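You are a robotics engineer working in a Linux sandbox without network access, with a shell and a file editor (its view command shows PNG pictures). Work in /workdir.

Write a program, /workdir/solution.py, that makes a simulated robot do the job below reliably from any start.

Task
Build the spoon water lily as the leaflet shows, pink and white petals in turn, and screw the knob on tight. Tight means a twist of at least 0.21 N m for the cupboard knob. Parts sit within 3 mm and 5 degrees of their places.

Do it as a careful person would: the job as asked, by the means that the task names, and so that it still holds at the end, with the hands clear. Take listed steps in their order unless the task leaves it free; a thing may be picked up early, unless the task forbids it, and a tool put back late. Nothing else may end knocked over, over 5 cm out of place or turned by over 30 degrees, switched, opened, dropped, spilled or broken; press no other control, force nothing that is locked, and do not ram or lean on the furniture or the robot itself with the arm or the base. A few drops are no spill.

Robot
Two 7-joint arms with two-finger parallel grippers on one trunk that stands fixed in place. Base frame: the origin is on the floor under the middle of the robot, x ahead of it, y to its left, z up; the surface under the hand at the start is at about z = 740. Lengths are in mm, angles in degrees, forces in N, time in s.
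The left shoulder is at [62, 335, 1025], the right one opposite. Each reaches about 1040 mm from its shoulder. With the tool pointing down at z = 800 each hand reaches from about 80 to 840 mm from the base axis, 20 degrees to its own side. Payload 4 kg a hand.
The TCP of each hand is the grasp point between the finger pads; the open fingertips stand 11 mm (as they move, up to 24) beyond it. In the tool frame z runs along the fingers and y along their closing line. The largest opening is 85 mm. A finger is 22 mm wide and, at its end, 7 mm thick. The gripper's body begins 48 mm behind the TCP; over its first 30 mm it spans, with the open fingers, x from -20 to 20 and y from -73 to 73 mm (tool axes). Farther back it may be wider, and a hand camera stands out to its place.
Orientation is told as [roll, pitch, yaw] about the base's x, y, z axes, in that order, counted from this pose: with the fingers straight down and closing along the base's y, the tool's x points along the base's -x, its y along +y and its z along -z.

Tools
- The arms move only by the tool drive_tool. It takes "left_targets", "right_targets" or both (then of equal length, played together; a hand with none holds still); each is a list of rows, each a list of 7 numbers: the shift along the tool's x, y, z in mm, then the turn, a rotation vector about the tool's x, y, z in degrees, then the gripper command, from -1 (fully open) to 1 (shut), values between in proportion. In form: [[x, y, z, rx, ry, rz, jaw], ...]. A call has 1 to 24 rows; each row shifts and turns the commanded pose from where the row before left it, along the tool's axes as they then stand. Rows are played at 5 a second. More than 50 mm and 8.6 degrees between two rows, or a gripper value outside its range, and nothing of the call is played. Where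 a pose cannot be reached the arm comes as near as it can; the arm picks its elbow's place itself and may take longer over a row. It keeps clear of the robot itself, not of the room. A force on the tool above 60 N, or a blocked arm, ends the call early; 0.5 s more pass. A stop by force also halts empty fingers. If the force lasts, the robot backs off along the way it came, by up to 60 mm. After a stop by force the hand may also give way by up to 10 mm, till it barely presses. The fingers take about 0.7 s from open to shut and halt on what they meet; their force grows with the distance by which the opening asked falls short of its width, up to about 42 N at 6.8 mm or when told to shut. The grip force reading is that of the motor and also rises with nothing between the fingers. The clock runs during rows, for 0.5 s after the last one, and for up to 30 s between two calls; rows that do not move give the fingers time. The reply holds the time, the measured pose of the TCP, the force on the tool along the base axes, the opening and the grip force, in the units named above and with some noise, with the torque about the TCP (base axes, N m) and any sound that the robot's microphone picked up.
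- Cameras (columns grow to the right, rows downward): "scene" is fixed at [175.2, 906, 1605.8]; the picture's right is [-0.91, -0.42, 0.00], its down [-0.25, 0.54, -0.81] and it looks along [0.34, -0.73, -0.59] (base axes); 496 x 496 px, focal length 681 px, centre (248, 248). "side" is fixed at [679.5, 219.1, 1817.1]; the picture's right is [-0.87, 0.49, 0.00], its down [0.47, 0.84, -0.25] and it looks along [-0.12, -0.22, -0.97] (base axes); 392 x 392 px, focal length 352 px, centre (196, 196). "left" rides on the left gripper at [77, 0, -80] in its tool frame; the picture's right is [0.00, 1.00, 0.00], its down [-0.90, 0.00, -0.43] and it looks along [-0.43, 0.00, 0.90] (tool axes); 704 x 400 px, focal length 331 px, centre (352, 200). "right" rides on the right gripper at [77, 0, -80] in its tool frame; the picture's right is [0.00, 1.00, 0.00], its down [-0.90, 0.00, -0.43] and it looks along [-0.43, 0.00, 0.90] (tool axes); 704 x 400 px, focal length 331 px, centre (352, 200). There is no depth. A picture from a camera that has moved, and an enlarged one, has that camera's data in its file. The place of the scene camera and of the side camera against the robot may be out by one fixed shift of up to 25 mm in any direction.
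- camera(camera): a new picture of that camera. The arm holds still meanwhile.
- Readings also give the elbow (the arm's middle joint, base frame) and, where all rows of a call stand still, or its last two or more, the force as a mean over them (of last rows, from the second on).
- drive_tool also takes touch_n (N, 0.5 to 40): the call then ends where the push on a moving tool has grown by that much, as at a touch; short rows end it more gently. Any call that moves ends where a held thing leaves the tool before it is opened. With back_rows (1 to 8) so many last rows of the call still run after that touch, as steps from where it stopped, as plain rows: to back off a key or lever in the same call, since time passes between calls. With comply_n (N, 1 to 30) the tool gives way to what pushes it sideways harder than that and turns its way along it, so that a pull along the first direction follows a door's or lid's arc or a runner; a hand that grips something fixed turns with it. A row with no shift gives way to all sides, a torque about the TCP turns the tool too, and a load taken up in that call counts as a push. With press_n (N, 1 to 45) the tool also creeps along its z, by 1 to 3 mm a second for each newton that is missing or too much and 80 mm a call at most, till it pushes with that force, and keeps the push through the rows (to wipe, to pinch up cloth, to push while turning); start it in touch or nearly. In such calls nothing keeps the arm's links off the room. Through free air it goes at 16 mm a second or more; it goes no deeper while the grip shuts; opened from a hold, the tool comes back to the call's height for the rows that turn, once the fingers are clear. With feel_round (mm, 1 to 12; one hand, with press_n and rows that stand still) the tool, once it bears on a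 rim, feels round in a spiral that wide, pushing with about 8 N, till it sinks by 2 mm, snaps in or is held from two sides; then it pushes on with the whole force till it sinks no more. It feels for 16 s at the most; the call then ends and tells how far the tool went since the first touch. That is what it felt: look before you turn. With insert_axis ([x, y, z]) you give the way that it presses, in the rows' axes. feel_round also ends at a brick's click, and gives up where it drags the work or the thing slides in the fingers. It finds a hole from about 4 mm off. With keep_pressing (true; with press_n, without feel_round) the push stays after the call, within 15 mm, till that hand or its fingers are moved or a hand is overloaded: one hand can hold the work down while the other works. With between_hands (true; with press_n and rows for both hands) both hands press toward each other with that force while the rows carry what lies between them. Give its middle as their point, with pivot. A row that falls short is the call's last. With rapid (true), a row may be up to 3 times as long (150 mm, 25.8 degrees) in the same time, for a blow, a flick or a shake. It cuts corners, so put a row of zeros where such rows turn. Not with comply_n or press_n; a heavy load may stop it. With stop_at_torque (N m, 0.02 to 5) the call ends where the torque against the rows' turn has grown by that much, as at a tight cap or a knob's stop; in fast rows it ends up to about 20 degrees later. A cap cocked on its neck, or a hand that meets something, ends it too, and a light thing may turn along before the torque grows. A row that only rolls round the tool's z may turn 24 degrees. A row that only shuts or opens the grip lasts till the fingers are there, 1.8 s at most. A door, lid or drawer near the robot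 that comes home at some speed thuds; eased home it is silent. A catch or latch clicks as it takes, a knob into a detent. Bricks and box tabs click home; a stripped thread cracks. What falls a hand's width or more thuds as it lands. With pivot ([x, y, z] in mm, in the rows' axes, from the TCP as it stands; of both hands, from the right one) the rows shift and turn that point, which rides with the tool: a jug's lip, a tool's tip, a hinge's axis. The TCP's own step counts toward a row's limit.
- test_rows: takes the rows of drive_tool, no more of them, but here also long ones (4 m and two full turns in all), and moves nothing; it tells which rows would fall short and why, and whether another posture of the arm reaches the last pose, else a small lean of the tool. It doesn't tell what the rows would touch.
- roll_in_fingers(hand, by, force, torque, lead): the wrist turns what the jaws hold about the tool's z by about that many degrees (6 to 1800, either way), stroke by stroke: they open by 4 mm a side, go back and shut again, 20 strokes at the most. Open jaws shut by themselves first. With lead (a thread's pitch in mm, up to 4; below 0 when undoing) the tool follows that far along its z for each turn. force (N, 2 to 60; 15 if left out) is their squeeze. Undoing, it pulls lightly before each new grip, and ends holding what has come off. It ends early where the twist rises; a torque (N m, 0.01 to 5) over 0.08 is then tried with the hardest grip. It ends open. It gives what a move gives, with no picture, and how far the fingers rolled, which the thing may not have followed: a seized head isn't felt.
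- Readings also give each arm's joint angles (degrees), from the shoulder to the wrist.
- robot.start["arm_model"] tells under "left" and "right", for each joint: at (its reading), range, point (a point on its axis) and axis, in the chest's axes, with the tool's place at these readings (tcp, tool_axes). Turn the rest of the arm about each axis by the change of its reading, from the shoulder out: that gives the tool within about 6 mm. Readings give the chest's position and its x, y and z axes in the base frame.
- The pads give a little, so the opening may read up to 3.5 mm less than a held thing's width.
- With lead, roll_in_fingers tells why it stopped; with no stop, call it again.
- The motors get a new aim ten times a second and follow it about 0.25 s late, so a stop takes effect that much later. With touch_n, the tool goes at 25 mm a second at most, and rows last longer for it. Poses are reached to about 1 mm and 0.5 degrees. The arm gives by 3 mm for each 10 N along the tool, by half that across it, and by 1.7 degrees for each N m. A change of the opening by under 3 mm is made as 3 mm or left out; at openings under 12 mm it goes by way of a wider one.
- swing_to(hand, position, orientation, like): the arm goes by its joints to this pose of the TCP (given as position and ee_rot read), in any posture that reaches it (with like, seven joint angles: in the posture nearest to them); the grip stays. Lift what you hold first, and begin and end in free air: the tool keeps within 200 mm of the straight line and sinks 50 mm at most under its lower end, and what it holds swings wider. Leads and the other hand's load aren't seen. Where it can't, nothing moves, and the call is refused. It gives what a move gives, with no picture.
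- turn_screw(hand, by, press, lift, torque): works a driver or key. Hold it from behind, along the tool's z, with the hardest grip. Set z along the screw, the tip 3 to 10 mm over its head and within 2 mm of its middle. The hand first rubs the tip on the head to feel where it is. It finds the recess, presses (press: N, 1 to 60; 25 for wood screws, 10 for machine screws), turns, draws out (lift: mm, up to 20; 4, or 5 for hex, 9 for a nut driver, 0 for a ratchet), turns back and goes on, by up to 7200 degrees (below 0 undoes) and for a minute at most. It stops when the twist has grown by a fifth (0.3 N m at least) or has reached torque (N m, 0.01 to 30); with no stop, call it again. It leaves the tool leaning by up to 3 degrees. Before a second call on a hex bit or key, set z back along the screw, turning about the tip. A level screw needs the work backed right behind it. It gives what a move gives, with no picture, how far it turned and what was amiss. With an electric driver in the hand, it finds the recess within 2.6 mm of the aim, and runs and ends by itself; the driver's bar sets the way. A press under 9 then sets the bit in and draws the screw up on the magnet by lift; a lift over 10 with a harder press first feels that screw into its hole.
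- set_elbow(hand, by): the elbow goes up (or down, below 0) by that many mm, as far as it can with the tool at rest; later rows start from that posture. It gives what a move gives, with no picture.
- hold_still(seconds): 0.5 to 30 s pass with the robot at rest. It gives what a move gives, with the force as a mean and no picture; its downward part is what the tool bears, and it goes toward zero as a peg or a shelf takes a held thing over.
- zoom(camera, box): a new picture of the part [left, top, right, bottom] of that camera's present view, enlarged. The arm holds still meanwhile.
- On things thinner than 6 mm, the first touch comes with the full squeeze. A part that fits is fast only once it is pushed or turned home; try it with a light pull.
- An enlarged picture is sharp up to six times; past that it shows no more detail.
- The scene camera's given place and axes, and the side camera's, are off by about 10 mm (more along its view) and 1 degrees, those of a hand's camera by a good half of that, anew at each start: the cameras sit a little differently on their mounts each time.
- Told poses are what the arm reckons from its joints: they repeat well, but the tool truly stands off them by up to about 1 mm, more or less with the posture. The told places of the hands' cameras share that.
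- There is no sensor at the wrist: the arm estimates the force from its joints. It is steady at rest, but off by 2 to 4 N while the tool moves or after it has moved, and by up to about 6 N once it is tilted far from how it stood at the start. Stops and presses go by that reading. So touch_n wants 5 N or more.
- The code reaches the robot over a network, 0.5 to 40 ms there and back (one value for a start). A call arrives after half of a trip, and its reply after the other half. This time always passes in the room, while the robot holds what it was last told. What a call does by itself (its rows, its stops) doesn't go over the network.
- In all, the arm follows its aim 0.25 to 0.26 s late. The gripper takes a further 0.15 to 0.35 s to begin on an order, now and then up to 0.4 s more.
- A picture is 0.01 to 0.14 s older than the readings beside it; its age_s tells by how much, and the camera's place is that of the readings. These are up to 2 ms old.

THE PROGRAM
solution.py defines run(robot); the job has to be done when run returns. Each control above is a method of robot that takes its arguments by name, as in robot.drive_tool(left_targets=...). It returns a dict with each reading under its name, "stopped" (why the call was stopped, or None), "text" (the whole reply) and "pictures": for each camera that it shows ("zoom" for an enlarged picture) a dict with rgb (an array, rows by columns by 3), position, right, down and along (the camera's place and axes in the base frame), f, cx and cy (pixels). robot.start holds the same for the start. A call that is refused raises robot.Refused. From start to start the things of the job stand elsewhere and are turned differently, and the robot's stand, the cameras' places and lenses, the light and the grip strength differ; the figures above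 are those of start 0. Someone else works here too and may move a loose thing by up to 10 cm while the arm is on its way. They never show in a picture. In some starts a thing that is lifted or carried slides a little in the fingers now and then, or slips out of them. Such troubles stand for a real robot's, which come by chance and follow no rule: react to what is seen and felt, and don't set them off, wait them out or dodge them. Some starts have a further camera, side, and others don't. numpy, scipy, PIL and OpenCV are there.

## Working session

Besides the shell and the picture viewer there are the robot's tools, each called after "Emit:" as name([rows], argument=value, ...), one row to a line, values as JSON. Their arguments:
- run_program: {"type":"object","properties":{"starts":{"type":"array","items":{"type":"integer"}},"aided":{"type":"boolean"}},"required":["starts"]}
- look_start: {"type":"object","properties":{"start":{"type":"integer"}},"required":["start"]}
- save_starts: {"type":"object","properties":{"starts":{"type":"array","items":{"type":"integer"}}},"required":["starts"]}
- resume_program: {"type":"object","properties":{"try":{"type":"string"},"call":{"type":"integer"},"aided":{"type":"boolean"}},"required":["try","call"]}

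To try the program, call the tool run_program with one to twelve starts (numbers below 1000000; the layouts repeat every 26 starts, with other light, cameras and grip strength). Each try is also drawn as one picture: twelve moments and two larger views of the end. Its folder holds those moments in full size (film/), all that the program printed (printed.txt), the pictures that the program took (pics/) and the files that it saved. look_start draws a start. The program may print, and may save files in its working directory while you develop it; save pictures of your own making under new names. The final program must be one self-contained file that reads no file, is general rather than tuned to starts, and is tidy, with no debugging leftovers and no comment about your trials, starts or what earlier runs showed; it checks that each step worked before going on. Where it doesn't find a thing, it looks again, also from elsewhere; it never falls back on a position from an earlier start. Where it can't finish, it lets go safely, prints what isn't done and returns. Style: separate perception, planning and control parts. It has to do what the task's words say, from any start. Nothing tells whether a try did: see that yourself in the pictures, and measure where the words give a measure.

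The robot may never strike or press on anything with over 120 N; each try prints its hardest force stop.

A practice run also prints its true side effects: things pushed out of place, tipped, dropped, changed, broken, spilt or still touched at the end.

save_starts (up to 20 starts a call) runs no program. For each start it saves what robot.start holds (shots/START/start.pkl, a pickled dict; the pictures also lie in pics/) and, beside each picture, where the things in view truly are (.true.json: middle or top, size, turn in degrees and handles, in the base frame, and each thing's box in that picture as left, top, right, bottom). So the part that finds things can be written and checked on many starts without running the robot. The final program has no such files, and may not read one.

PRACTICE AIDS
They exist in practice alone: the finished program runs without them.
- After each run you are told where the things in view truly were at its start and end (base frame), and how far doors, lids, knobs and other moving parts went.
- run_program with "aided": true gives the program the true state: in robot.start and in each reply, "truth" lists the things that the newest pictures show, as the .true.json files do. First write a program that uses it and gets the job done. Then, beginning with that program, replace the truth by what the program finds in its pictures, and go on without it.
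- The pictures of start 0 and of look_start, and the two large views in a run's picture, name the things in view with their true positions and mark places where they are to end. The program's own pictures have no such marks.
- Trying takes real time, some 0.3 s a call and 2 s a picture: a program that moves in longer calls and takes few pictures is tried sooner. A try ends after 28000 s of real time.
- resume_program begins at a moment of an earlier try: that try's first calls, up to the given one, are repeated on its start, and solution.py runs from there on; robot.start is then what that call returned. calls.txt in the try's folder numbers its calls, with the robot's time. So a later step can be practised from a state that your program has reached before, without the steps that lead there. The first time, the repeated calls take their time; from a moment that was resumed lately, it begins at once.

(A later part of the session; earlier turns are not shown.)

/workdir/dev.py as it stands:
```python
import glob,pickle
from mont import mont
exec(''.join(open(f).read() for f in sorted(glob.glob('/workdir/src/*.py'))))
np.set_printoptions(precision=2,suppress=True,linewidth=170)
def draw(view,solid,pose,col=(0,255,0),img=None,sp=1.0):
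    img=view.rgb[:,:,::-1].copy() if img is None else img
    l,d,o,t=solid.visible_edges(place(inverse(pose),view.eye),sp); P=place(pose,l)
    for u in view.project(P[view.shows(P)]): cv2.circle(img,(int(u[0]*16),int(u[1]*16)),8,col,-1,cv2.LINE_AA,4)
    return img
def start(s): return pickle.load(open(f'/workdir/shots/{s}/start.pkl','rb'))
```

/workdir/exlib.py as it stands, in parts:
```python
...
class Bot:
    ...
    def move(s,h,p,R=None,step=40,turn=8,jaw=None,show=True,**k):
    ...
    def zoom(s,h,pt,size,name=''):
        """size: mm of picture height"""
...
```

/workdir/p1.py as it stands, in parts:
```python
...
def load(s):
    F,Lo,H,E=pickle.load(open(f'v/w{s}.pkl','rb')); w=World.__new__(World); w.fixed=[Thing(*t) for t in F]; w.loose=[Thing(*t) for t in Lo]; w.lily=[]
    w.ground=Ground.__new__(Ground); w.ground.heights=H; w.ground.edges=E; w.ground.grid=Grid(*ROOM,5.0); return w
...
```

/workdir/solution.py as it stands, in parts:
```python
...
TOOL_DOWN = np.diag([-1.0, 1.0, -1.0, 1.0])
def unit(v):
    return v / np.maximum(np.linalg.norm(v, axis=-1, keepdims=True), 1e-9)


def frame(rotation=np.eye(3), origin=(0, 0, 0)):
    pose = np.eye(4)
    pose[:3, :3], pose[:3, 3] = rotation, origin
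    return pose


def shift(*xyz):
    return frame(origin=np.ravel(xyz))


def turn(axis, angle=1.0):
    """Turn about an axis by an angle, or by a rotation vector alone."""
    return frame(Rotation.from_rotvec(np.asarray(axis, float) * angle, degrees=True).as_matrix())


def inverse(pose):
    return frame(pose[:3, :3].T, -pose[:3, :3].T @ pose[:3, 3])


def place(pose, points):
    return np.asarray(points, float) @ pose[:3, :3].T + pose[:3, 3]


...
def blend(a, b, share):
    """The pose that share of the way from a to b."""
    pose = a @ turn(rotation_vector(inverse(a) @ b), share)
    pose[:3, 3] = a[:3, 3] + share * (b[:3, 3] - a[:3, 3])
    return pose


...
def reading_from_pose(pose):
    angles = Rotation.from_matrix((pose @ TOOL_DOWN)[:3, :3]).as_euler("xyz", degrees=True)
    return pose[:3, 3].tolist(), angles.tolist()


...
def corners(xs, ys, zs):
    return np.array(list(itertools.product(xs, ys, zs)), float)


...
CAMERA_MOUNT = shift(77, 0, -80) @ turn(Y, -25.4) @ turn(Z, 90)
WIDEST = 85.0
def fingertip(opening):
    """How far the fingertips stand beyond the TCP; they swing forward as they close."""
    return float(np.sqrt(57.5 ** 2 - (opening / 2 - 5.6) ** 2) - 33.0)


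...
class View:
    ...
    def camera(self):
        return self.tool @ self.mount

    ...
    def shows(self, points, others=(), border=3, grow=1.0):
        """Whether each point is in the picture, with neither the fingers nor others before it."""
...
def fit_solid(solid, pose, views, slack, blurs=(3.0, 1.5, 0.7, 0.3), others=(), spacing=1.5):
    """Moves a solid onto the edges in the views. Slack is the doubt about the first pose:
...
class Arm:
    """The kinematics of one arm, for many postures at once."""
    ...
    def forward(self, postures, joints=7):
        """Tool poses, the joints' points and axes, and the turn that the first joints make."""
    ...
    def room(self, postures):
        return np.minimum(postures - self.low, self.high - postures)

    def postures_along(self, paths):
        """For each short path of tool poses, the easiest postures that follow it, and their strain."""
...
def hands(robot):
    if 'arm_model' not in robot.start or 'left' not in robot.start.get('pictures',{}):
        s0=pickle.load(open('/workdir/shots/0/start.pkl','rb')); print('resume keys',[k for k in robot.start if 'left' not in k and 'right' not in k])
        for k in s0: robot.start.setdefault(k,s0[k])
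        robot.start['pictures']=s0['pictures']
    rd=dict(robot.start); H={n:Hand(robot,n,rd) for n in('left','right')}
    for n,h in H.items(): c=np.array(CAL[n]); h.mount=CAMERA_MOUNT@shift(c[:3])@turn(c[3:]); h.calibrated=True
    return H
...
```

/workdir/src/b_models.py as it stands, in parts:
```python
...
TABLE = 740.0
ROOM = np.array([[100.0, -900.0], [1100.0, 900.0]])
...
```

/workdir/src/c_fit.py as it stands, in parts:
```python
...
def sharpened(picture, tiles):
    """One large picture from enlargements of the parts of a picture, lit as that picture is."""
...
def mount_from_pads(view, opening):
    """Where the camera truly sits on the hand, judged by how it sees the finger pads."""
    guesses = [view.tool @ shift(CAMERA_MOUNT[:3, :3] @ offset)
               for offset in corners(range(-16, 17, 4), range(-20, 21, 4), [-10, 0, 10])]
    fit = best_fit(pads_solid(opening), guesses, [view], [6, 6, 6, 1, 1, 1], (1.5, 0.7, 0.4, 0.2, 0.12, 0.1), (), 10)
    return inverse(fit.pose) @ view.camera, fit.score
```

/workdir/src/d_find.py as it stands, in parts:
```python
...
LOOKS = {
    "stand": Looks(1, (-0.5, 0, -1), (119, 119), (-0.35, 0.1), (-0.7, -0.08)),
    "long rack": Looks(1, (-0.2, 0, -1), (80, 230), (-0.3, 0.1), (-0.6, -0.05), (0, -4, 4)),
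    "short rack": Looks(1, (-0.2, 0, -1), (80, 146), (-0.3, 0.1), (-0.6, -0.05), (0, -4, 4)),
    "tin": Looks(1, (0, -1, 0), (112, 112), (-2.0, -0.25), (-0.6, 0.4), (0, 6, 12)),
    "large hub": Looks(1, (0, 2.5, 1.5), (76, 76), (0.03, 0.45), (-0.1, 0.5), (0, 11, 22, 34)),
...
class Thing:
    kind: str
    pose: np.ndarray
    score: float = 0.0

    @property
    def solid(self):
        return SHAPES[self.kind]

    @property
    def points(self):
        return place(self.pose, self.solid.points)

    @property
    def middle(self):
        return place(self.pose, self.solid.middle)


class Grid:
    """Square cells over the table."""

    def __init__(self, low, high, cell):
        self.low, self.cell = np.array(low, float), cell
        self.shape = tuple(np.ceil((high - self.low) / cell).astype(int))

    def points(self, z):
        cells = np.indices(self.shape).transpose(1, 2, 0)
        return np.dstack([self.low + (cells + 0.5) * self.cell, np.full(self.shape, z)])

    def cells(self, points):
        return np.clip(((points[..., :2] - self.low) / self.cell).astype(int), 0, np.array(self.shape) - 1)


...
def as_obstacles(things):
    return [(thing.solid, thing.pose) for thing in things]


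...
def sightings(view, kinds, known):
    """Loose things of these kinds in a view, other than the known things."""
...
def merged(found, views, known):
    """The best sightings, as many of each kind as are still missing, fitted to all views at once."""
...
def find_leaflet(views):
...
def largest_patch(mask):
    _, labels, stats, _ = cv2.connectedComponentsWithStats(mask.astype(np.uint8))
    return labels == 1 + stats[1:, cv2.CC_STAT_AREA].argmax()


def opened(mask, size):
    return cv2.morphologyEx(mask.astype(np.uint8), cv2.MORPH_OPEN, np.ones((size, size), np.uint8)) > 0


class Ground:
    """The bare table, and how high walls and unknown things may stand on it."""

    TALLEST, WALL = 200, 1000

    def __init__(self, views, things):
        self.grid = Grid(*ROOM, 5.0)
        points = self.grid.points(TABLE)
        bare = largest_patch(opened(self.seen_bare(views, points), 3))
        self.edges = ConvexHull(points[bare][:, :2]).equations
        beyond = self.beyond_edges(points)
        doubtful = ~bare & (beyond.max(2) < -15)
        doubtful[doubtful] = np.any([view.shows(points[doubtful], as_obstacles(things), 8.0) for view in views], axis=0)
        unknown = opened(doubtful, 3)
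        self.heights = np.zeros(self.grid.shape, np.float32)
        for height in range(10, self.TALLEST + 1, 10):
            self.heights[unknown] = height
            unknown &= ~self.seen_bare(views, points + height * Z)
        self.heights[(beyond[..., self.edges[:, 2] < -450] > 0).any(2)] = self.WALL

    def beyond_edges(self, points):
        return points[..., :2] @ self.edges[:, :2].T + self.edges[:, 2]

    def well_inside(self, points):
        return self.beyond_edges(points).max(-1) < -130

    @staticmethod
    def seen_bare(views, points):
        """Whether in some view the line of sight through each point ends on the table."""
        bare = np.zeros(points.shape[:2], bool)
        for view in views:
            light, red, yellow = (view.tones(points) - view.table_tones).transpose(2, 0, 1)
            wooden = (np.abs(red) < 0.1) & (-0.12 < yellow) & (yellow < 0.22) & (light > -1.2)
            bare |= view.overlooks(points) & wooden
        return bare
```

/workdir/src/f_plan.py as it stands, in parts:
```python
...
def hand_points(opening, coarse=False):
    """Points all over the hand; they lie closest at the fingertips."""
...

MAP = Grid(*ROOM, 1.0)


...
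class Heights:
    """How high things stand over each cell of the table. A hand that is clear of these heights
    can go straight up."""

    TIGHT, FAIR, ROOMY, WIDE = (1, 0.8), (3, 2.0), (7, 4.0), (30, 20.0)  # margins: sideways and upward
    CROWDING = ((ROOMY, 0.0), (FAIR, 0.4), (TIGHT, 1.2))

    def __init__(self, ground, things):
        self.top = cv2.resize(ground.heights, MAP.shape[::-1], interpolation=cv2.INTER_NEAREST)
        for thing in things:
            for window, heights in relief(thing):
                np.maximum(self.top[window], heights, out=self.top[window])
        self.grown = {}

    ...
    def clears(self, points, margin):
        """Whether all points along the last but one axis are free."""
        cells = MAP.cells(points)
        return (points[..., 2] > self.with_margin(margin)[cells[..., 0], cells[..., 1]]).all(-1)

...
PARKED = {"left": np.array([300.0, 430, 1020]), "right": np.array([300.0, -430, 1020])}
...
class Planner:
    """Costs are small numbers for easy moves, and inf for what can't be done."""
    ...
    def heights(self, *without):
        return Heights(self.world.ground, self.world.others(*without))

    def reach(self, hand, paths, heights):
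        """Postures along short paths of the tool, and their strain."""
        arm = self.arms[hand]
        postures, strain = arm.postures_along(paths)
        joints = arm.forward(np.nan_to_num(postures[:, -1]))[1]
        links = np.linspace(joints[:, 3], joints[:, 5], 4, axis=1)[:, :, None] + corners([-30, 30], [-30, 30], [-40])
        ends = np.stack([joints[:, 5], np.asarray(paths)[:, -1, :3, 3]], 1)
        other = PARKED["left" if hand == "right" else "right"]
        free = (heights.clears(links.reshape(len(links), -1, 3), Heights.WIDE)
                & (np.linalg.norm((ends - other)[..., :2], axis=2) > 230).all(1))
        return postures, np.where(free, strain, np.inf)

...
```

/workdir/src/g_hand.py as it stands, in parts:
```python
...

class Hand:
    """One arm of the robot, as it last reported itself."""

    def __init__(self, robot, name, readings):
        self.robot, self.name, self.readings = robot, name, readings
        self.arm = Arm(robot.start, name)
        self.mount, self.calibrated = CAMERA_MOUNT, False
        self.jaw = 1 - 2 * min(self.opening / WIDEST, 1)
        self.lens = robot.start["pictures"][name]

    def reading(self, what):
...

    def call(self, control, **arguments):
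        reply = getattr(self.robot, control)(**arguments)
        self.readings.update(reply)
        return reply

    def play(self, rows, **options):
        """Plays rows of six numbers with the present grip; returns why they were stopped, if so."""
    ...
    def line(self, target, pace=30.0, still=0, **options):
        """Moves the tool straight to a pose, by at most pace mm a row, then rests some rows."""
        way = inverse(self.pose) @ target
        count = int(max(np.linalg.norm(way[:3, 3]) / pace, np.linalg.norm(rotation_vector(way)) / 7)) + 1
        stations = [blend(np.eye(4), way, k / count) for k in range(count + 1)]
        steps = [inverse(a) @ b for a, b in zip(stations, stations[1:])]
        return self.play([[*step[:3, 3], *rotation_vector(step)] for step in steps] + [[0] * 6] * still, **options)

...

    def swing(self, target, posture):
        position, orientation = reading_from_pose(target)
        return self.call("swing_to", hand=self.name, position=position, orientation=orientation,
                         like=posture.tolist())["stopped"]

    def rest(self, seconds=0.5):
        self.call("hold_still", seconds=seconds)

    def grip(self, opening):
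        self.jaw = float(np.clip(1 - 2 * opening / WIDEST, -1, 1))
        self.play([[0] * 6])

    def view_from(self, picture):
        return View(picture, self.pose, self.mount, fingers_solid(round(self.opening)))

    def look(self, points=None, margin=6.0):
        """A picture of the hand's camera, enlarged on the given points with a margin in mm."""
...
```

View /workdir/v/top.png

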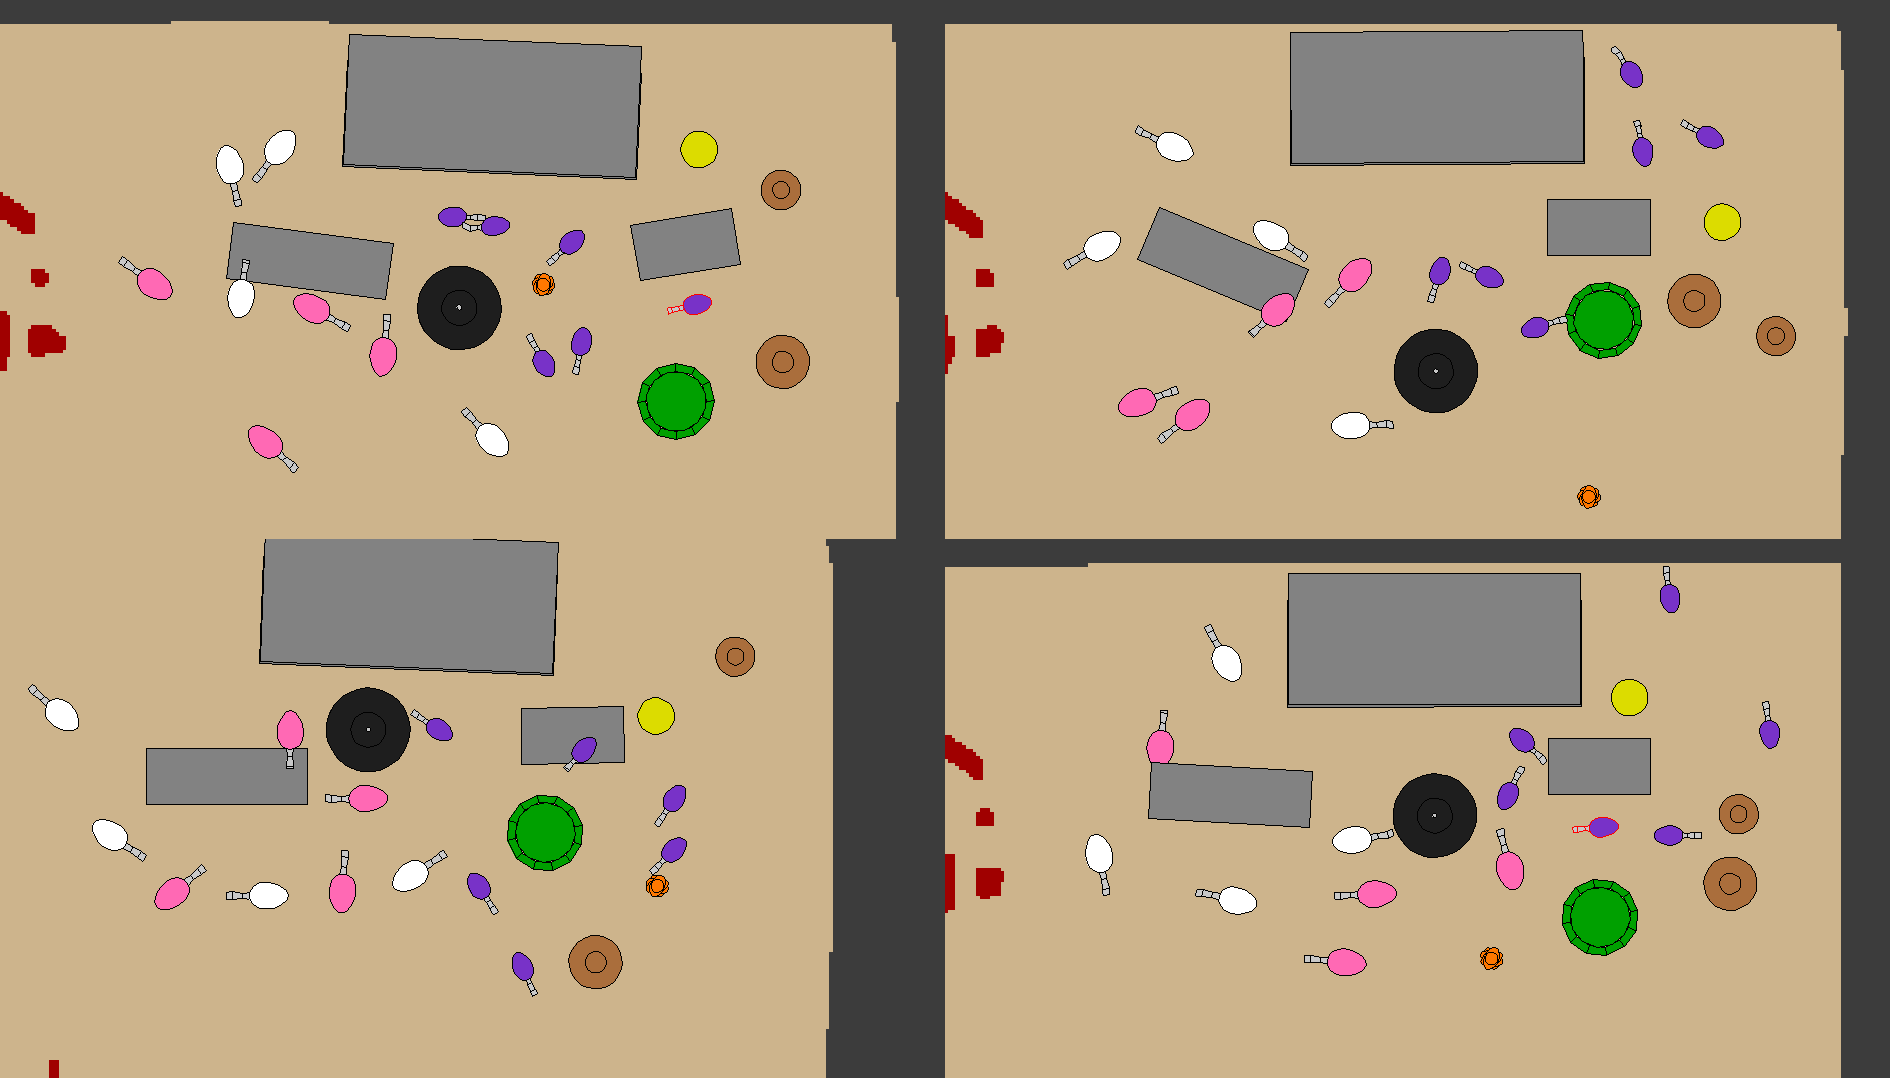

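```bash
cd /workdir && cat ex5lib.py; echo ------; cat ex9.py; echo -----; cat ex10.py ex11.py | head -70; ls runs | tail -20; ls runs/021_start0; grep -il "side effect" -r runs --include=*.txt | head
```

```text
def spoon_at(c,yaw,tilt,kind):
    mid=[39.6,0,20] if 'tea' not in kind else [28.6,0,17.5]
    return shift(*c)@turn(Z,yaw)@turn(Y,tilt)@shift(-np.array(mid))
def spoon_grasp(S,along,past,pitch,side):
    tip=place(S.stem,[along,0,0])
    return shift(tip)@turn(Y,pitch)@turn(Z,180 if side=='B' else 0)@TOOL_DOWN@shift(0,0,past-fingertip(S.width))
def do_spoon(robot,h,kind,sp,hub,hubkind,slots,sides,pitch,along=11,past=3,press=15):
    S=SHAPES[kind]; HB=SHAPES[hubkind]
    C=[(k,s) for k in slots for s in sides]
    def paths(k,s):
        g=spoon_grasp(S,along,past,pitch,s); return [sp@g@shift(0,0,-40),sp@g],[hub@HB.slots[k]@shift(0,0,z)@g for z in(30,-18)]
    s1=h.arm.postures_along([paths(*c)[0] for c in C])[1]; s2=h.arm.postures_along([paths(*c)[1] for c in C])[1]
    k,side=C[int(np.argmin(s1+s2))]; print('-----',kind,'slot',k,side,(s1+s2).min()); g=spoon_grasp(S,along,past,pitch,side)
    h.grip(24); goto(h,paths(k,side)[0])
    sp=see(h,kind,sp,[3,3,1,1,2,4],'pre')
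    h.line(sp@g@shift(0,0,-12)); h.settle(sp@g@shift(0,0,-12)); sp=see(h,kind,sp,[1,1,1,1,2,2],'near'); st(h,'down',h.line(sp@g,touch_n=8))
    h.grip(0); st(h,'grip'); h.line(shift(0,0,40)@h.pose,still=2); st(h,'lifted')
    held=inverse(h.pose)@see(h,kind,h.pose@inverse(g),[2,1,2,3,4,2],'held')
    goto(h,[hub@HB.slots[k]@shift(0,0,z)@inverse(held) for z in(30,-18)])
    hub=see(h,hubkind,hub,[2,2,1,.3,.3,3],'hub',[(S,h.pose@held)])
    held=inverse(h.pose)@see(h,kind,h.pose@held,[1,1,1,2,2,2],'held2')
    slot=hub@HB.slots[k]; T=slot@shift(0,0,2.5)@inverse(held); h.line(T); h.settle(T,held[:3,3]); st(h,'over')
    def depth(tag): d=inverse(slot)@h.pose@held; print(tag,'tip',d[:3,3],rotation_vector(d))
    depth('over'); see(h,hubkind,hub,[2,2,1,.3,.3,3],'over',[(S,h.pose@held)])
    st(h,'in',h.line(slot@shift(0,0,-22)@inverse(held),pace=2,touch_n=7)); depth('touch')
    ax=(h.pose[:3,:3].T@-Z).tolist()
    st(h,'press',h.play([[0]*6]*8,press_n=press,insert_axis=ax)); depth('press'); print(h.readings['text'][-300:])
    see(h,kind,h.pose@held,[2,1,2,3,4,2],'pressed')
    h.grip(16); st(h,'open'); h.line(shift(0,0,40)@h.pose,still=2)
    d=inverse(slot)@see(h,kind,slot@shift(0,0,-15),[2,2,4,3,4,3],'placed'); print('placed',d[:3,3],rotation_vector(d))
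    hub=see(h,hubkind,hub,[2,2,1,.3,.3,3],'after',[(S,slot@d)])
    return hub,k
------
def ring_part(robot,R,kind,pose,grip_z,width,stand,rod_z,end_z,yaws=range(0,360,30),lean=0,step=30,first=0):
    G=[turn(Z,a)@shift(0,0,grip_z)@turn(Y,lean)@shift(0,0,fingertip(width))@TOOL_DOWN for a in np.arange(first,360,step)]
    k=best(R,[[pose@g@shift(0,0,-50),pose@g] for g in G]); g=G[k]
    R.grip(width+12); goto(R,[pose@g@shift(0,0,-50),pose@g])
    pose=see(R,kind,pose,[5,5,1,.3,.3,3],'pre',blurs=(4,2,1,.5,.3))
    R.line(pose@g@shift(0,0,-12)); R.settle(pose@g@shift(0,0,-12)); st(R,'down',R.line(pose@g,touch_n=8))
    R.grip(0); st(R,'grip'); R.line(shift(0,0,40)@R.pose,still=2); st(R,'lifted')
    held=inverse(R.pose)@see(R,kind,R.pose@inverse(g),[3,3,3,4,4,3],'held')
    A=[stand@turn(Z,a) for a in yaws]; k=best(R,[[a@shift(0,0,z)@inverse(held) for z in(135,end_z)] for a in A]); a=A[k]
    goto(R,[a@shift(0,0,z)@inverse(held) for z in(135,end_z)],920)
    held=inverse(R.pose)@see(R,kind,R.pose@held,[3,3,3,4,4,3],'held')
    T=a@shift(0,0,114)@inverse(held); R.line(T); R.settle(T,held[:3,3]); st(R,'over')
    st(R,'in',R.line(a@shift(0,0,end_z)@inverse(held),touch_n=7,pace=3)); print(kind,'z',(inverse(stand)@R.pose@held)[:3,3])
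    return a,held
def run(robot):
    H=hands(robot); R=H['right']; L=H['left']; R.jaw=1
    try:
        stand=shift(654.3,-133.3,740); small=shift(654.2,-133.4,796.8)@turn(Z,149.2)
        a,held=ring_part(robot,R,'disc',shift(807,-509,740),7,52,stand,114,80,lean=-20)
        R.grip(60); R.line(R.pose@shift(0,0,-50),still=2)
        see(R,'disc',a@shift(0,0,89),[3,3,8,2,2,3],'placed',blurs=(4,2,1,.5,.3))
        a,held=ring_part(robot,R,'knob',shift(538.3,-196.4,740)@turn(Z,18.9),10,30,stand,114,90,step=45,first=22.5)
        print(R.readings['text'][:60])
    finally: save()
-----
def hand_points(w):
    P=[]
    for s in (fingers_solid(w),HAND_BODY):
        for p in s.pieces: P.append(p.points); P.append(along_segments(p.starts,p.ends,12)[0])
    return np.vstack(P)
HP=hand_points(85)
def safe(T,low=800):
    P=place(T,HP); return P[:,2].min()>low and (P[:,0]-785-(P[:,2]-740)*.5)[(P[:,1]>-380)&(P[:,1]<170)].max(initial=-99)<-35 and P[:,1].min()>-610 and P[:,0].max()<930 and (np.hypot(P[:,0]-654,P[:,1]+133)[P[:,2]<880].min(initial=99)>40)
def aim(h,pt,az,el,d,roll,up=12):
    # camera at azimuth/elevation from the point, which shows 'up' degrees above the picture's centre
    C=shift(pt)@turn(Z,az)@turn(Y,90-el)@shift(0,0,d)@turn(X,180)@turn(Z,roll)@turn(X,-up)
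    return C@inverse(h.mount)
def shot(h,tag,pts):
    v=h.look(pts); LOG.append((tag,h.name,{'rgb':v.rgb,'f':v.focal,'cx':v.centre[0]+.5,'cy':v.centre[1]+.5},v.tool,v.mount,h.opening,None))
def orbit(h,tag,pt,size,specs,d):
    for az,el in specs:
        C=[aim(h,np.array(pt,float),az,el,dd,r) for dd in (d,d+50) for r in range(0,360,30)]; C=[c for c in C if safe(c)]
        if not C: print(tag,az,el,'unsafe'); continue
        q,s=h.arm.postures_along([[c,shift(0,0,max(0,930-c[2,3]))@c] for c in C]); cost=s+np.nan_to_num(np.abs(q[:,0]-h.posture).max(1))/200; k=int(np.argmin(cost))
        if not np.isfinite(cost[k]): print(tag,az,el,'unreachable'); continue
        goto(h,[C[k]],930); h.rest(); shot(h,tag,pt+corners(*[[-s,s] for s in size])); print(tag,az,el,'ok')
def fingers(h):
    for w in (85,60,40,20,0):
        h.grip(w); h.rest(); t=fingertip(w)
        shot(h,'fingers',place(h.pose,corners([-11,11],[-w/2-7,w/2+7],[t-38,t])))
    h.grip(85)
def run(robot):
    H=hands(robot); R=H['right']; L=H['left']
    try:
        goto(L,[shift(350,480,1000)@turn(Z,90)@TOOL_DOWN]); fingers(L)
        goto(R,[shift(350,-400,1000)@turn(Z,-90)@TOOL_DOWN]); fingers(R)
        orbit(R,'knob',[538.5,-196,752],[18,18,16],[(0,90),(180,35),(120,30),(240,30),(-70,40),(90,60)],190)
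        orbit(R,'tin',[396.7,-260,748],[56,56,10],[(0,90),(180,50),(90,35),(-90,40),(20,45)],220)
        orbit(R,'stand',[654,-133,785],[55,55,55],[(180,35),(120,30),(240,30),(200,75)],250)
        orbit(R,'disc',[805,-510,746],[27,27,10],[(0,90),(180,40),(120,40),(150,65),(220,55)],190)
        orbit(R,'srack',[690,-380,750],[60,90,10],[(180,88),(180,45),(110,50),(240,50)],260)
        orbit(R,'leaflet',[850,-100,850],[100,250,130],[(180,35),(215,45),(150,45),(250,60)],450)
        goto(R,[shift(350,-400,1000)@turn(Z,-90)@TOOL_DOWN])
        orbit(L,'brack',[630,150,750],[70,130,10],[(180,88),(180,45),(110,50),(240,50)],280)
        orbit(L,'leafleft',[850,100,830],[150,150,130],[(90,30),(120,45),(80,60)],400)
    finally: save()
def run(robot):
    H=hands(robot); R=H['right']; L=H['left']; R.jaw=1
    def show(r): print({k:v for k,v in r.items() if not k.startswith(('left','chest')) and k not in('text','pictures','right_elbow')}); print([l for l in r['text'].split('\n') if not l.startswith(('left','right','chest','time'))])
    try:
        for i in range(3):
            r=R.call('roll_in_fingers',hand='right',by=1800 if i else 720,force=15,torque=0.3,lead=1.0); show(r)
            see(R,'knob',shift(654.3,-133.3,R.pose[2,3]-33.5),[1,1,3,2,2,20],'k')
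            if 'twist' in r['text'] or 'torque' in r['text'].replace('ft_torque',''): break
    finally: save()
007_start0
008_start0
009_start0
010_start0
011_start0
012_start0
013_start0
014_start0
015_start0
016_start0
017_start0
018_start0
019_start0
020_start0
021_start0
021_start11
021_start2
021_start21
021_start4
021_start9
calls.txt
film
film.png
log.pkl
pics
printed.txt
solution.py
```

```bash
cd /workdir && python - <<'E'
import re
p='src/d_find.py'; s=open(p).read()
old=s[s.index('class Ground:'):s.index('    def beyond_edges')]
new='''class Ground:
    """The bare table, and how high walls and unknown things may stand on it."""

    TALLEST, WALL = 200, 1000

    def __init__(self):
        self.grid = Grid(*ROOM, 5.0)
        self.heights, self.edges = np.zeros(self.grid.shape, np.float32), None

    def measure(self, views, things):
        points = self.grid.points(TABLE)
        bare = largest_patch(opened(self.seen_bare(views, points), 3))
        self.edges = ConvexHull(points[bare][:, :2]).equations
        beyond = self.beyond_edges(points)
        doubtful = ~bare & (beyond.max(2) < -15)
        doubtful[doubtful] = np.any([view.shows(points[doubtful], as_obstacles(things), 8.0) for view in views], axis=0)
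        unknown = opened(doubtful, 3)
        self.heights[:] = 0
        for height in range(10, self.TALLEST + 1, 10):
            self.heights[unknown] = height
            unknown &= ~self.seen_bare(views, points + height * Z)
        self.heights[(beyond[..., self.edges[:, 2] < -450] > 0).any(2)] = self.WALL

    def explain(self, thing):
        """What stood unknown at the place of a newly found thing was that thing."""
        near = np.linalg.norm((self.grid.points(0) - thing.middle)[..., :2], axis=2) < thing.solid.radius + 25
        self.heights[near & (self.heights < self.WALL)] = 0

'''
s=s.replace(old,new); open(p,'w').write(s)
E
cat > src/d_world.py <<'E'


# ======================================================================================
# Perception: what is known of the table
# ======================================================================================

class World:
    """The loose things, the lily as far as it is built, and what else stands in the way."""

    def __init__(self):
        self.fixed, self.loose, self.lily, self.ground = [], [], [], Ground()

    @property
    def things(self):
        return self.fixed + self.loose + self.lily

    def others(self, *things):
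        return [thing for thing in self.things if thing not in things]

    def lying(self, *kinds):
        return [thing for thing in self.loose if thing.kind in kinds]

    def built(self, *kinds):
        return [thing for thing in self.lily if thing.kind in kinds]

    def missing(self):
        return [kind for kind, looks in LOOKS.items() if len(self.lying(kind) + self.built(kind)) < looks.count]

    def survey(self, views):
        """Takes in views that cover the whole table."""
        self.fixed = find_leaflet(views) or self.fixed
        self.review(views)
        self.ground.measure(views, self.things)

    def review(self, views):
        """Forgets the loose things that have left their places, and adds those that are newly seen."""
        self.loose = [thing for thing in self.loose if not self.has_left(thing, views)]
        kinds = self.missing()
        if kinds:
            found = [sighting for view in views for sighting in sightings(view, kinds, self.things)]
            for thing in merged(found, views, self.things):
                self.loose.append(thing)
                self.ground.explain(thing)

    def has_left(self, thing, views):
        others = as_obstacles(self.others(thing))
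        views = [view for view in views if view.shows(thing.points, others).mean() > 0.7]
        if not views:
            return False
        fit = fit_solid(thing.solid, thing.pose, views, [2, 2, 2, 2, 2, 3], (2, 1.2, 1), others, 2.0)
        return fit.score < 0.4 or gap_between(thing, fit.pose) > 6
E
cat > src/f_route.py <<'E'


# ======================================================================================
# Planning: ways through the free air
# ======================================================================================

def camera_pose(eye, target, top):
    """Looking from the eye at the target, with the picture's top toward that side."""
    along = unit(np.array(target, float) - eye)
    right = unit(np.cross(along, top))
    return frame(np.c_[right, np.cross(along, right), along], eye)


class Router:
    """Ways for one hand. Its body is given by points in the tool's frame, a held thing's included."""

    CRUISE = TABLE + 135
    LIFT = np.array([0, -1.0, 0, 0, 0, 0, 0])
    FOLD = np.array([0, -1.0, 0, 1.5, 0, -0.5, 0])
    LONGEST_SWING = np.array([45, 45, 45, 45, 45, 45, 150])

    def __init__(self, arm, body, heights):
        self.arm, self.body, self.heights = arm, body, heights

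    def line_is_free(self, first, last, margin):
        count = int(np.linalg.norm((last - first)[:3, 3]) / 8) + 1
        return all(self.heights.clears(place(blend(first, last, k / count), self.body), margin)
                   for k in range(1, count + 1))

    def overhead(self, path):
        """The pose at cruising height that leads straight to a path, and the posture there; or None."""
        tool = path[0]
        rise = max(self.CRUISE - place(tool, self.body)[:, 2].min(), 0)
        inward = unit((self.arm.shoulder - tool[:3, 3]) * [1, 1, 0])
        tops = [shift(share * rise * (Z + slant * inward)) @ tool
                for share, slant in ((1, 0), (1, 0.2), (1, 0.5), (0.6, 0), (0.6, 0.5), (0.3, 0))]
        postures, strain = self.arm.postures_along([[top, *path] for top in tops])
        for k in np.argsort(strain + 0.5 * np.arange(len(tops))):
            if np.isfinite(strain[k]) and (k == 0 or self.line_is_free(tool, tops[k], Heights.TIGHT)):
                return tops[k], postures[k, 0]
        return None

    def swing_is_free(self, postures, margin):
        between = np.vstack([np.linspace(a, b, int(np.abs(b - a).max() / 2) + 2)
                             for a, b in zip(postures, postures[1:])])
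        tools, joints, _, _ = self.arm.forward(between)
        bodies = self.body @ tools[:, :3, :3].transpose(0, 2, 1) + tools[:, None, :3, 3]
        floor = min(self.CRUISE, *bodies[[0, -1], :, 2].min(1)) - 12
        return (bodies[..., 2].min() > floor and self.heights.clears(bodies, margin).all()
                and self.heights.clears(forearm_points(joints), margin).all())

    def swings(self, first, last):
        """The postures through which the arm gets from one posture to another; or None."""
        detours = [[]] + [[first + size * way, last + size * way]
                          for size in (6, 12, 20, 30) for way in (self.LIFT, self.FOLD)]
        for margin, detour in itertools.product((Heights.WIDE, Heights.ROOMY, Heights.NONE), detours):
            postures = [first, *detour, last]
            if all((self.arm.room(posture) > -4).all() for posture in detour) and self.swing_is_free(postures, margin):
                return [posture for a, b in zip(postures, postures[1:])
                        for posture in np.linspace(a, b, int((np.abs(b - a) / self.LONGEST_SWING).max()) + 2)[1:]]
        return None

    def nearest(self, tools, costs, posture):
        """Of some free-air poses the best one that the arm reaches, weighing in the way there; or None."""
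        postures, strain = self.arm.postures_along(np.array(tools)[:, None])
        costs = costs + strain + np.nan_to_num(np.abs(postures[:, 0] - posture).max(1)) / 200
        for k in np.argsort(costs):
            if np.isfinite(costs[k]) and self.heights.clears(place(tools[k], self.body), Heights.WIDE):
                return tools[k]
        return None
E
python - <<'E'
p='/workdir/src/f_plan.py'; s=open(p).read()
s=s.replace('''    TIGHT, FAIR, ROOMY, WIDE = (1, 0.8), (3, 2.0), (7, 4.0), (30, 20.0)  # margins: sideways and upward
    CROWDING = ((ROOMY, 0.0), (FAIR, 0.4), (TIGHT, 1.2))''','''    NONE, TIGHT, FAIR, ROOMY, WIDE = (0, -0.5), (1, 0.8), (3, 2.0), (7, 4.0), (30, 20.0)  # margins: aside, above
    CROWDING = ((ROOMY, 0.0), (FAIR, 0.4), (TIGHT, 1.2), (NONE, 8.0))''')
s=s.replace('''        joints = arm.forward(np.nan_to_num(postures[:, -1]))[1]
        links = np.linspace(joints[:, 3], joints[:, 5], 4, axis=1)[:, :, None] + corners([-30, 30], [-30, 30], [-40])
''','''        joints = arm.forward(np.nan_to_num(postures[:, -1]))[1]
''').replace("heights.clears(links.reshape(len(links), -1, 3), Heights.WIDE)","heights.clears(forearm_points(joints), Heights.WIDE)")
s=s.replace('''MAP = Grid(*ROOM, 1.0)
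''','''def forearm_points(joints):
    """Points under the forearm, for each set of joint places."""
    axis = np.linspace(joints[:, 3], joints[:, 5], 4, axis=1)
    return (axis[:, :, None] + corners([-30, 30], [-30, 30], [-40])).reshape(len(joints), -1, 3)


MAP = Grid(*ROOM, 1.0)
''')
open(p,'w').write(s)
p='/workdir/src/d_find.py'; s=open(p).read()
s=s.replace('''class Grid:''','''def gap_between(thing, pose):
    """How far the points of a thing are, at the most, from where this pose puts them."""
    return np.linalg.norm(place(pose, thing.solid.points) - thing.points, axis=1).max()


class Grid:''')
open(p,'w').write(s)
E
cat > src/h_skills.py <<'E'


# ======================================================================================
# Control: getting about and looking round
# ======================================================================================

class Mover:
    """Moves one hand at a time over the table; the other one waits at its side."""

    # hand, y of the camera and of the middle of its picture
    STATIONS = (("left", 470, 520), ("right", -400, -470), ("right", -220, -240), ("right", -30, -30),
                ("left", 270, 290), ("left", 80, 80))

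    def __init__(self, robot):
        readings = dict(robot.start)
        self.hands = {name: Hand(robot, name, readings) for name in PARKED}
        self.world, self.hand = World(), self.hands["right"]
        self.planner = Planner(self.world, {name: hand.arm for name, hand in self.hands.items()})

    def router(self):
        return Router(self.hand.arm, self.hand.body, self.planner.heights())

    def rise(self):
        """Lifts the hand to cruising height."""
        top = self.router().overhead([self.hand.pose])
        self.hand.move(top[0] if top else shift(0, 0, 60) @ self.hand.pose)

    def travel(self, *path):
        """Brings the hand to cruising height over the beginning of a path."""
        self.rise()
        router = self.router()
        top = router.overhead(path)
        postures = top and router.swings(self.hand.posture, top[1])
        if not postures:
            raise Setback("the arm finds no way there")
        self.hand.swing(postures, top[0])

    def park(self):
        side = np.sign(PARKED[self.hand.name][1])
        parked = shift(PARKED[self.hand.name]) @ turn(Z, 90 * side) @ TOOL_DOWN
        if np.linalg.norm((parked - self.hand.pose)[:3, 3]) > 10:
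            self.travel(parked)

    def use(self, name):
        if name != self.hand.name:
            self.park()
            self.hand = self.hands[name]

    def survey(self):
        views = []
        for name, y, middle in self.STATIONS:
            self.use(name)
            top = np.sign(PARKED[name][1]) * Y
            self.travel(camera_pose([520, y, TABLE + 410], [600, middle, TABLE], top) @ inverse(CAMERA_MOUNT))
            self.hand.calibrate()
            views.append(self.hand.look_sharply())
        self.world.survey(views)
        return views
E
python - <<'E'
p='/workdir/src/g_hand.py'; s=open(p).read()
s=s.replace('''class Hand:
    """One arm of the robot, as it last reported itself."""
''','''class Setback(Exception):
    """A step has not worked; the job may go on after a new look."""


class Hand:
    """One arm of the robot, as it last reported itself."""
''')
s=s.replace('''        self.mount, self.calibrated = CAMERA_MOUNT, False
''','''        self.mount, self.calibration = CAMERA_MOUNT, 0.0
        self.load = None        # the thing in the fingers, in the tool's frame
''')
s=s.replace('''    def call(self, control''','''    @property
    def body(self):
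        points = hand_points(round(self.opening), True)
        return np.vstack([points, self.load.points]) if self.load else points

    def call(self, control''')
old=s[s.index('    def swing('):s.index('    def rest(')]
s=s.replace(old,'''    def move(self, target, **options):
        """A straight move that should meet nothing."""
        if np.linalg.norm(target - self.pose) > 0.05:
            stopped = self.line(target, **options)
            if stopped:
                raise Setback(f"a move was stopped: {stopped}")

    def swing(self, postures, target):
        """Goes by the joints through some postures; the last one is at the target."""
        poses = [*self.arm.forward(np.array(postures))[0][:-1], target]
        for posture, pose in zip(postures, poses):
            position, orientation = reading_from_pose(pose)
            try:
                stopped = self.call("swing_to", hand=self.name, position=position, orientation=orientation,
                                    like=posture.tolist())["stopped"]
            except self.robot.Refused as refusal:
                raise Setback(f"a swing was refused: {refusal}") from None
            if stopped:
                raise Setback(f"a swing was stopped: {stopped}")

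''')
s+='''
    def look_sharply(self):
        """The whole picture of the hand's camera, put together from enlarged quarters."""
        self.rest()
        picture = self.robot.camera(camera=self.name)["pictures"][self.name]
        height, width = np.array(picture["rgb"].shape[:2]) // 2
        boxes = [np.array([left, top, left + width, top + height]).tolist() for top in (0, height) for left in (0, width)]
        tiles = [self.robot.zoom(camera=self.name, box=box)["pictures"]["zoom"] for box in boxes]
        return self.view_from(sharpened(picture, tiles))

    def calibrate(self):
        """Measures the camera's place on the hand by the finger pads, unless it is well known."""
        for opening in (60, 45, 70):
            if self.calibration < 0.75:
                self.grip(opening)
                self.rest()
                tip, aside = fingertip(opening), opening / 2 + 7
                view = self.look(place(self.pose, corners([-11, 11], [-aside, aside], [tip - 38, tip])), 12)
                mount, score = mount_from_pads(view, self.opening)
                if score > self.calibration:
                    self.mount, self.calibration = mount, score
        self.grip(WIDEST)
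'''
s=s.replace('''        self.jaw = float(np.clip(1 - 2 * opening / WIDEST, -1, 1))
        self.play([[0] * 6])''','''        jaw = float(np.clip(1 - 2 * opening / WIDEST, -1, 1))
        if jaw != self.jaw:
            self.jaw = jaw
            self.play([[0] * 6])''')
open(p,'w').write(s)
E
cat cal3.py | head -30; cat > build.py <<'E'
import sys,glob
src=''.join(open(f).read() for f in sorted(glob.glob('/workdir/src/*.py')))
open('/workdir/solution.py','w').write(src+''.join('\n\n'+open(f).read() for f in sys.argv[1:]))
compile(open('/workdir/solution.py').read(),'s','exec')
E
cat > ex14.py <<'E'
import pickle,time
np.set_printoptions(precision=2,suppress=True,linewidth=170)
def run(robot):
    m=Mover(robot); t=time.process_time()
    V=m.survey(); w=m.world
    print('missing',w.missing(),'leaflet',len(w.fixed),'cal',[round(h.calibration,2) for h in m.hands.values()],'t',m.hand.readings['time_s'],'cpu %.0f'%(time.process_time()-t))
    pickle.dump(([(t.kind,t.pose,t.score) for t in w.fixed],[(t.kind,t.pose,t.score) for t in w.loose],w.ground.heights,w.ground.edges),open('world.pkl','wb'))
    pickle.dump([({'rgb':v.rgb,'f':v.focal,'cx':v.centre[0]+.5,'cy':v.centre[1]+.5},v.tool,v.mount) for v in V],open('views.pkl','wb'))
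E
python build.py ex14.py
cat > t2.py <<'E'
from dev import *
for s in range(26):
    st=start(s); out=[]
    for name in('left','right'):
        arm=Arm(st,name); q=np.array(st[name+'_joint angles']); R=Router(arm,hand_points(85,True),Heights(Ground(),[]))
        side=np.sign(PARKED[name][1]); T=[camera_pose([520,y,TABLE+410],[600,m,TABLE],side*Y)@inverse(CAMERA_MOUNT) for n,y,m in Mover.STATIONS if n==name]+[shift(PARKED[name])@turn(Z,90*side)@TOOL_DOWN]
        for t in (T if name=='left' else T[-1:]+T):
            top=R.overhead([t]); P=R.swings(q,top[1]); B=np.vstack([place(p,R.body) for a,b in zip([q]+P,P) for p in arm.forward(np.linspace(a,b,10))[0]]); q=top[1]
            out.append('%d:y%.0f z%.0f'%(len(P),(B[:,1]*side).max()*side,B[:,2].min()))
    print(s,out,st['left_position'],st['right_position'])
E
python t2.py | head -8
```

```text
from cal1 import *
x0=np.array([503,-536,760,174,30,12.])
for mode in (0,1):
  obs=[]
  for l in L[:7]:
    p=dict(l[4])
    if mode:
        R=l[3]@CAMR; p.update(position=l[2]+l[3]@CAMP,right=R[:,0],down=R[:,1],along=R[:,2])
    B=blobs(p); U=proj(p,model(x0)); sh=B[np.argmin(np.linalg.norm(B-U[8],axis=1))]-U[8]
    D=np.linalg.norm(B[None]-(U+sh)[:,None],axis=2); ok=D.min(1)<12
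    obs.append((p,np.where(ok)[0],B[D.argmin(1)][ok]))
  def res(v): return np.r_[np.concatenate([((proj(p,model(v[:6])[i],v[6:12])-b)*250/p['f']).ravel() for p,i,b in obs]),100*(v[4]-30)]
  r=least_squares(res,np.r_[x0,np.zeros(6)]); print(r.x.round(3).tolist(),np.sqrt(np.mean(r.fun**2)))
L2=pickle.load(open('runs/006_start0/log.pkl','rb'))
for l in L2:
    c,R=camof(l[4]); print('world off',c-l[2]-l[3]@CAMP, np.degrees(Rot.from_matrix(R@CAMR.T@l[3].T).as_rotvec()))
for s in range(12):
    st=pickle.load(open(f'shots/{s}/start.pkl','rb')); o=[]
    for h in('left','right'):
        c,R=camof(st['pictures'][h]); T=rpy2R(st[h+'_ee_rot']); o+=[c-st[h+'_position']-T@CAMP, np.degrees(Rot.from_matrix(R@CAMR.T@T.T).as_rotvec()),st['pictures'][h]['f'],st['pictures'][h]['rgb'].shape[:2]]
    print(s,*o, st['chest position'],list(st['pictures']))
0 ['2:y484 z1011', '1:y484 z1019', '1:y285 z1021', '2:y492 z1009', '2:y-533 z1009', '2:y-515 z1001', '1:y-414 z1017', '1:y-235 z1021', '2:y-492 z1009'] [454.5, 68.4, 1069.4] [510.8, -370.7, 1069.2]
1 ['2:y484 z1017', '1:y484 z1019', '1:y285 z1021', '2:y492 z1009', '2:y-492 z1009', '2:y-515 z1001', '1:y-414 z1017', '1:y-235 z1021', '2:y-492 z1009'] [437.2, 142.5, 1102.7] [409.3, -209.7, 1127.6]
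2 ['2:y484 z1019', '1:y484 z1019', '1:y285 z1021', '2:y492 z1009', '2:y-492 z1009', '2:y-515 z1001', '1:y-414 z1017', '1:y-235 z1021', '2:y-492 z1009'] [428.3, 168.1, 1104.8] [416.2, -194.7, 1072.0]
3 ['2:y484 z1015', '1:y484 z1019', '1:y285 z1021', '2:y492 z1009', '1:y-492 z1009', '2:y-515 z1001', '1:y-414 z1017', '1:y-235 z1021', '2:y-492 z1009'] [407.4, 213.1, 1088.9] [429.2, -165.8, 1133.4]
4 ['2:y484 z1019', '1:y484 z1019', '1:y285 z1021', '2:y492 z1009', '2:y-492 z1007', '2:y-515 z1001', '1:y-414 z1017', '1:y-235 z1021', '2:y-492 z1009'] [423.3, 181.8, 1105.3] [473.5, -267.0, 1086.8]
5 ['2:y484 z1001', '1:y484 z1019', '1:y285 z1021', '2:y492 z1009', '1:y-492 z1009', '2:y-515 z1001', '1:y-414 z1018', '1:y-235 z1021', '2:y-492 z1009'] [480.0, 254.2, 1045.2] [442.9, -126.7, 1094.1]
6 ['3:y485 z958', '1:y485 z1019', '1:y285 z1021', '2:y492 z1009', '1:y-492 z1009', '2:y-515 z1001', '1:y-414 z1017', '1:y-235 z1021', '2:y-492 z1009'] [448.6, 307.2, 1050.0] [438.7, -137.1, 1105.9]
7 ['2:y485 z1008', '1:y485 z1019', '1:y285 z1021', '2:y492 z1009', '1:y-492 z1009', '2:y-515 z1001', '1:y-414 z1017', '1:y-235 z1021', '2:y-492 z1009'] [484.8, 245.6, 1066.3] [449.0, -99.5, 1061.7]
```

```bash
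cd /workdir && python - <<'E'
p='/workdir/src/h_skills.py'; s=open(p).read()
s=s.replace('''    STATIONS = (("left", 470, 520), ("right", -400, -470), ("right", -220, -240), ("right", -30, -30),
                ("left", 270, 290), ("left", 80, 80))''','''    STATIONS = (("right", -390, -465), ("right", -220, -240), ("right", -40, -40),
                ("left", 470, 520), ("left", 280, 295), ("left", 100, 100))''').replace('World(), self.hands["right"]','World(), self.hands["left"]')
open(p,'w').write(s)
E
python build.py ex14.py
```

```text
(no output)
```

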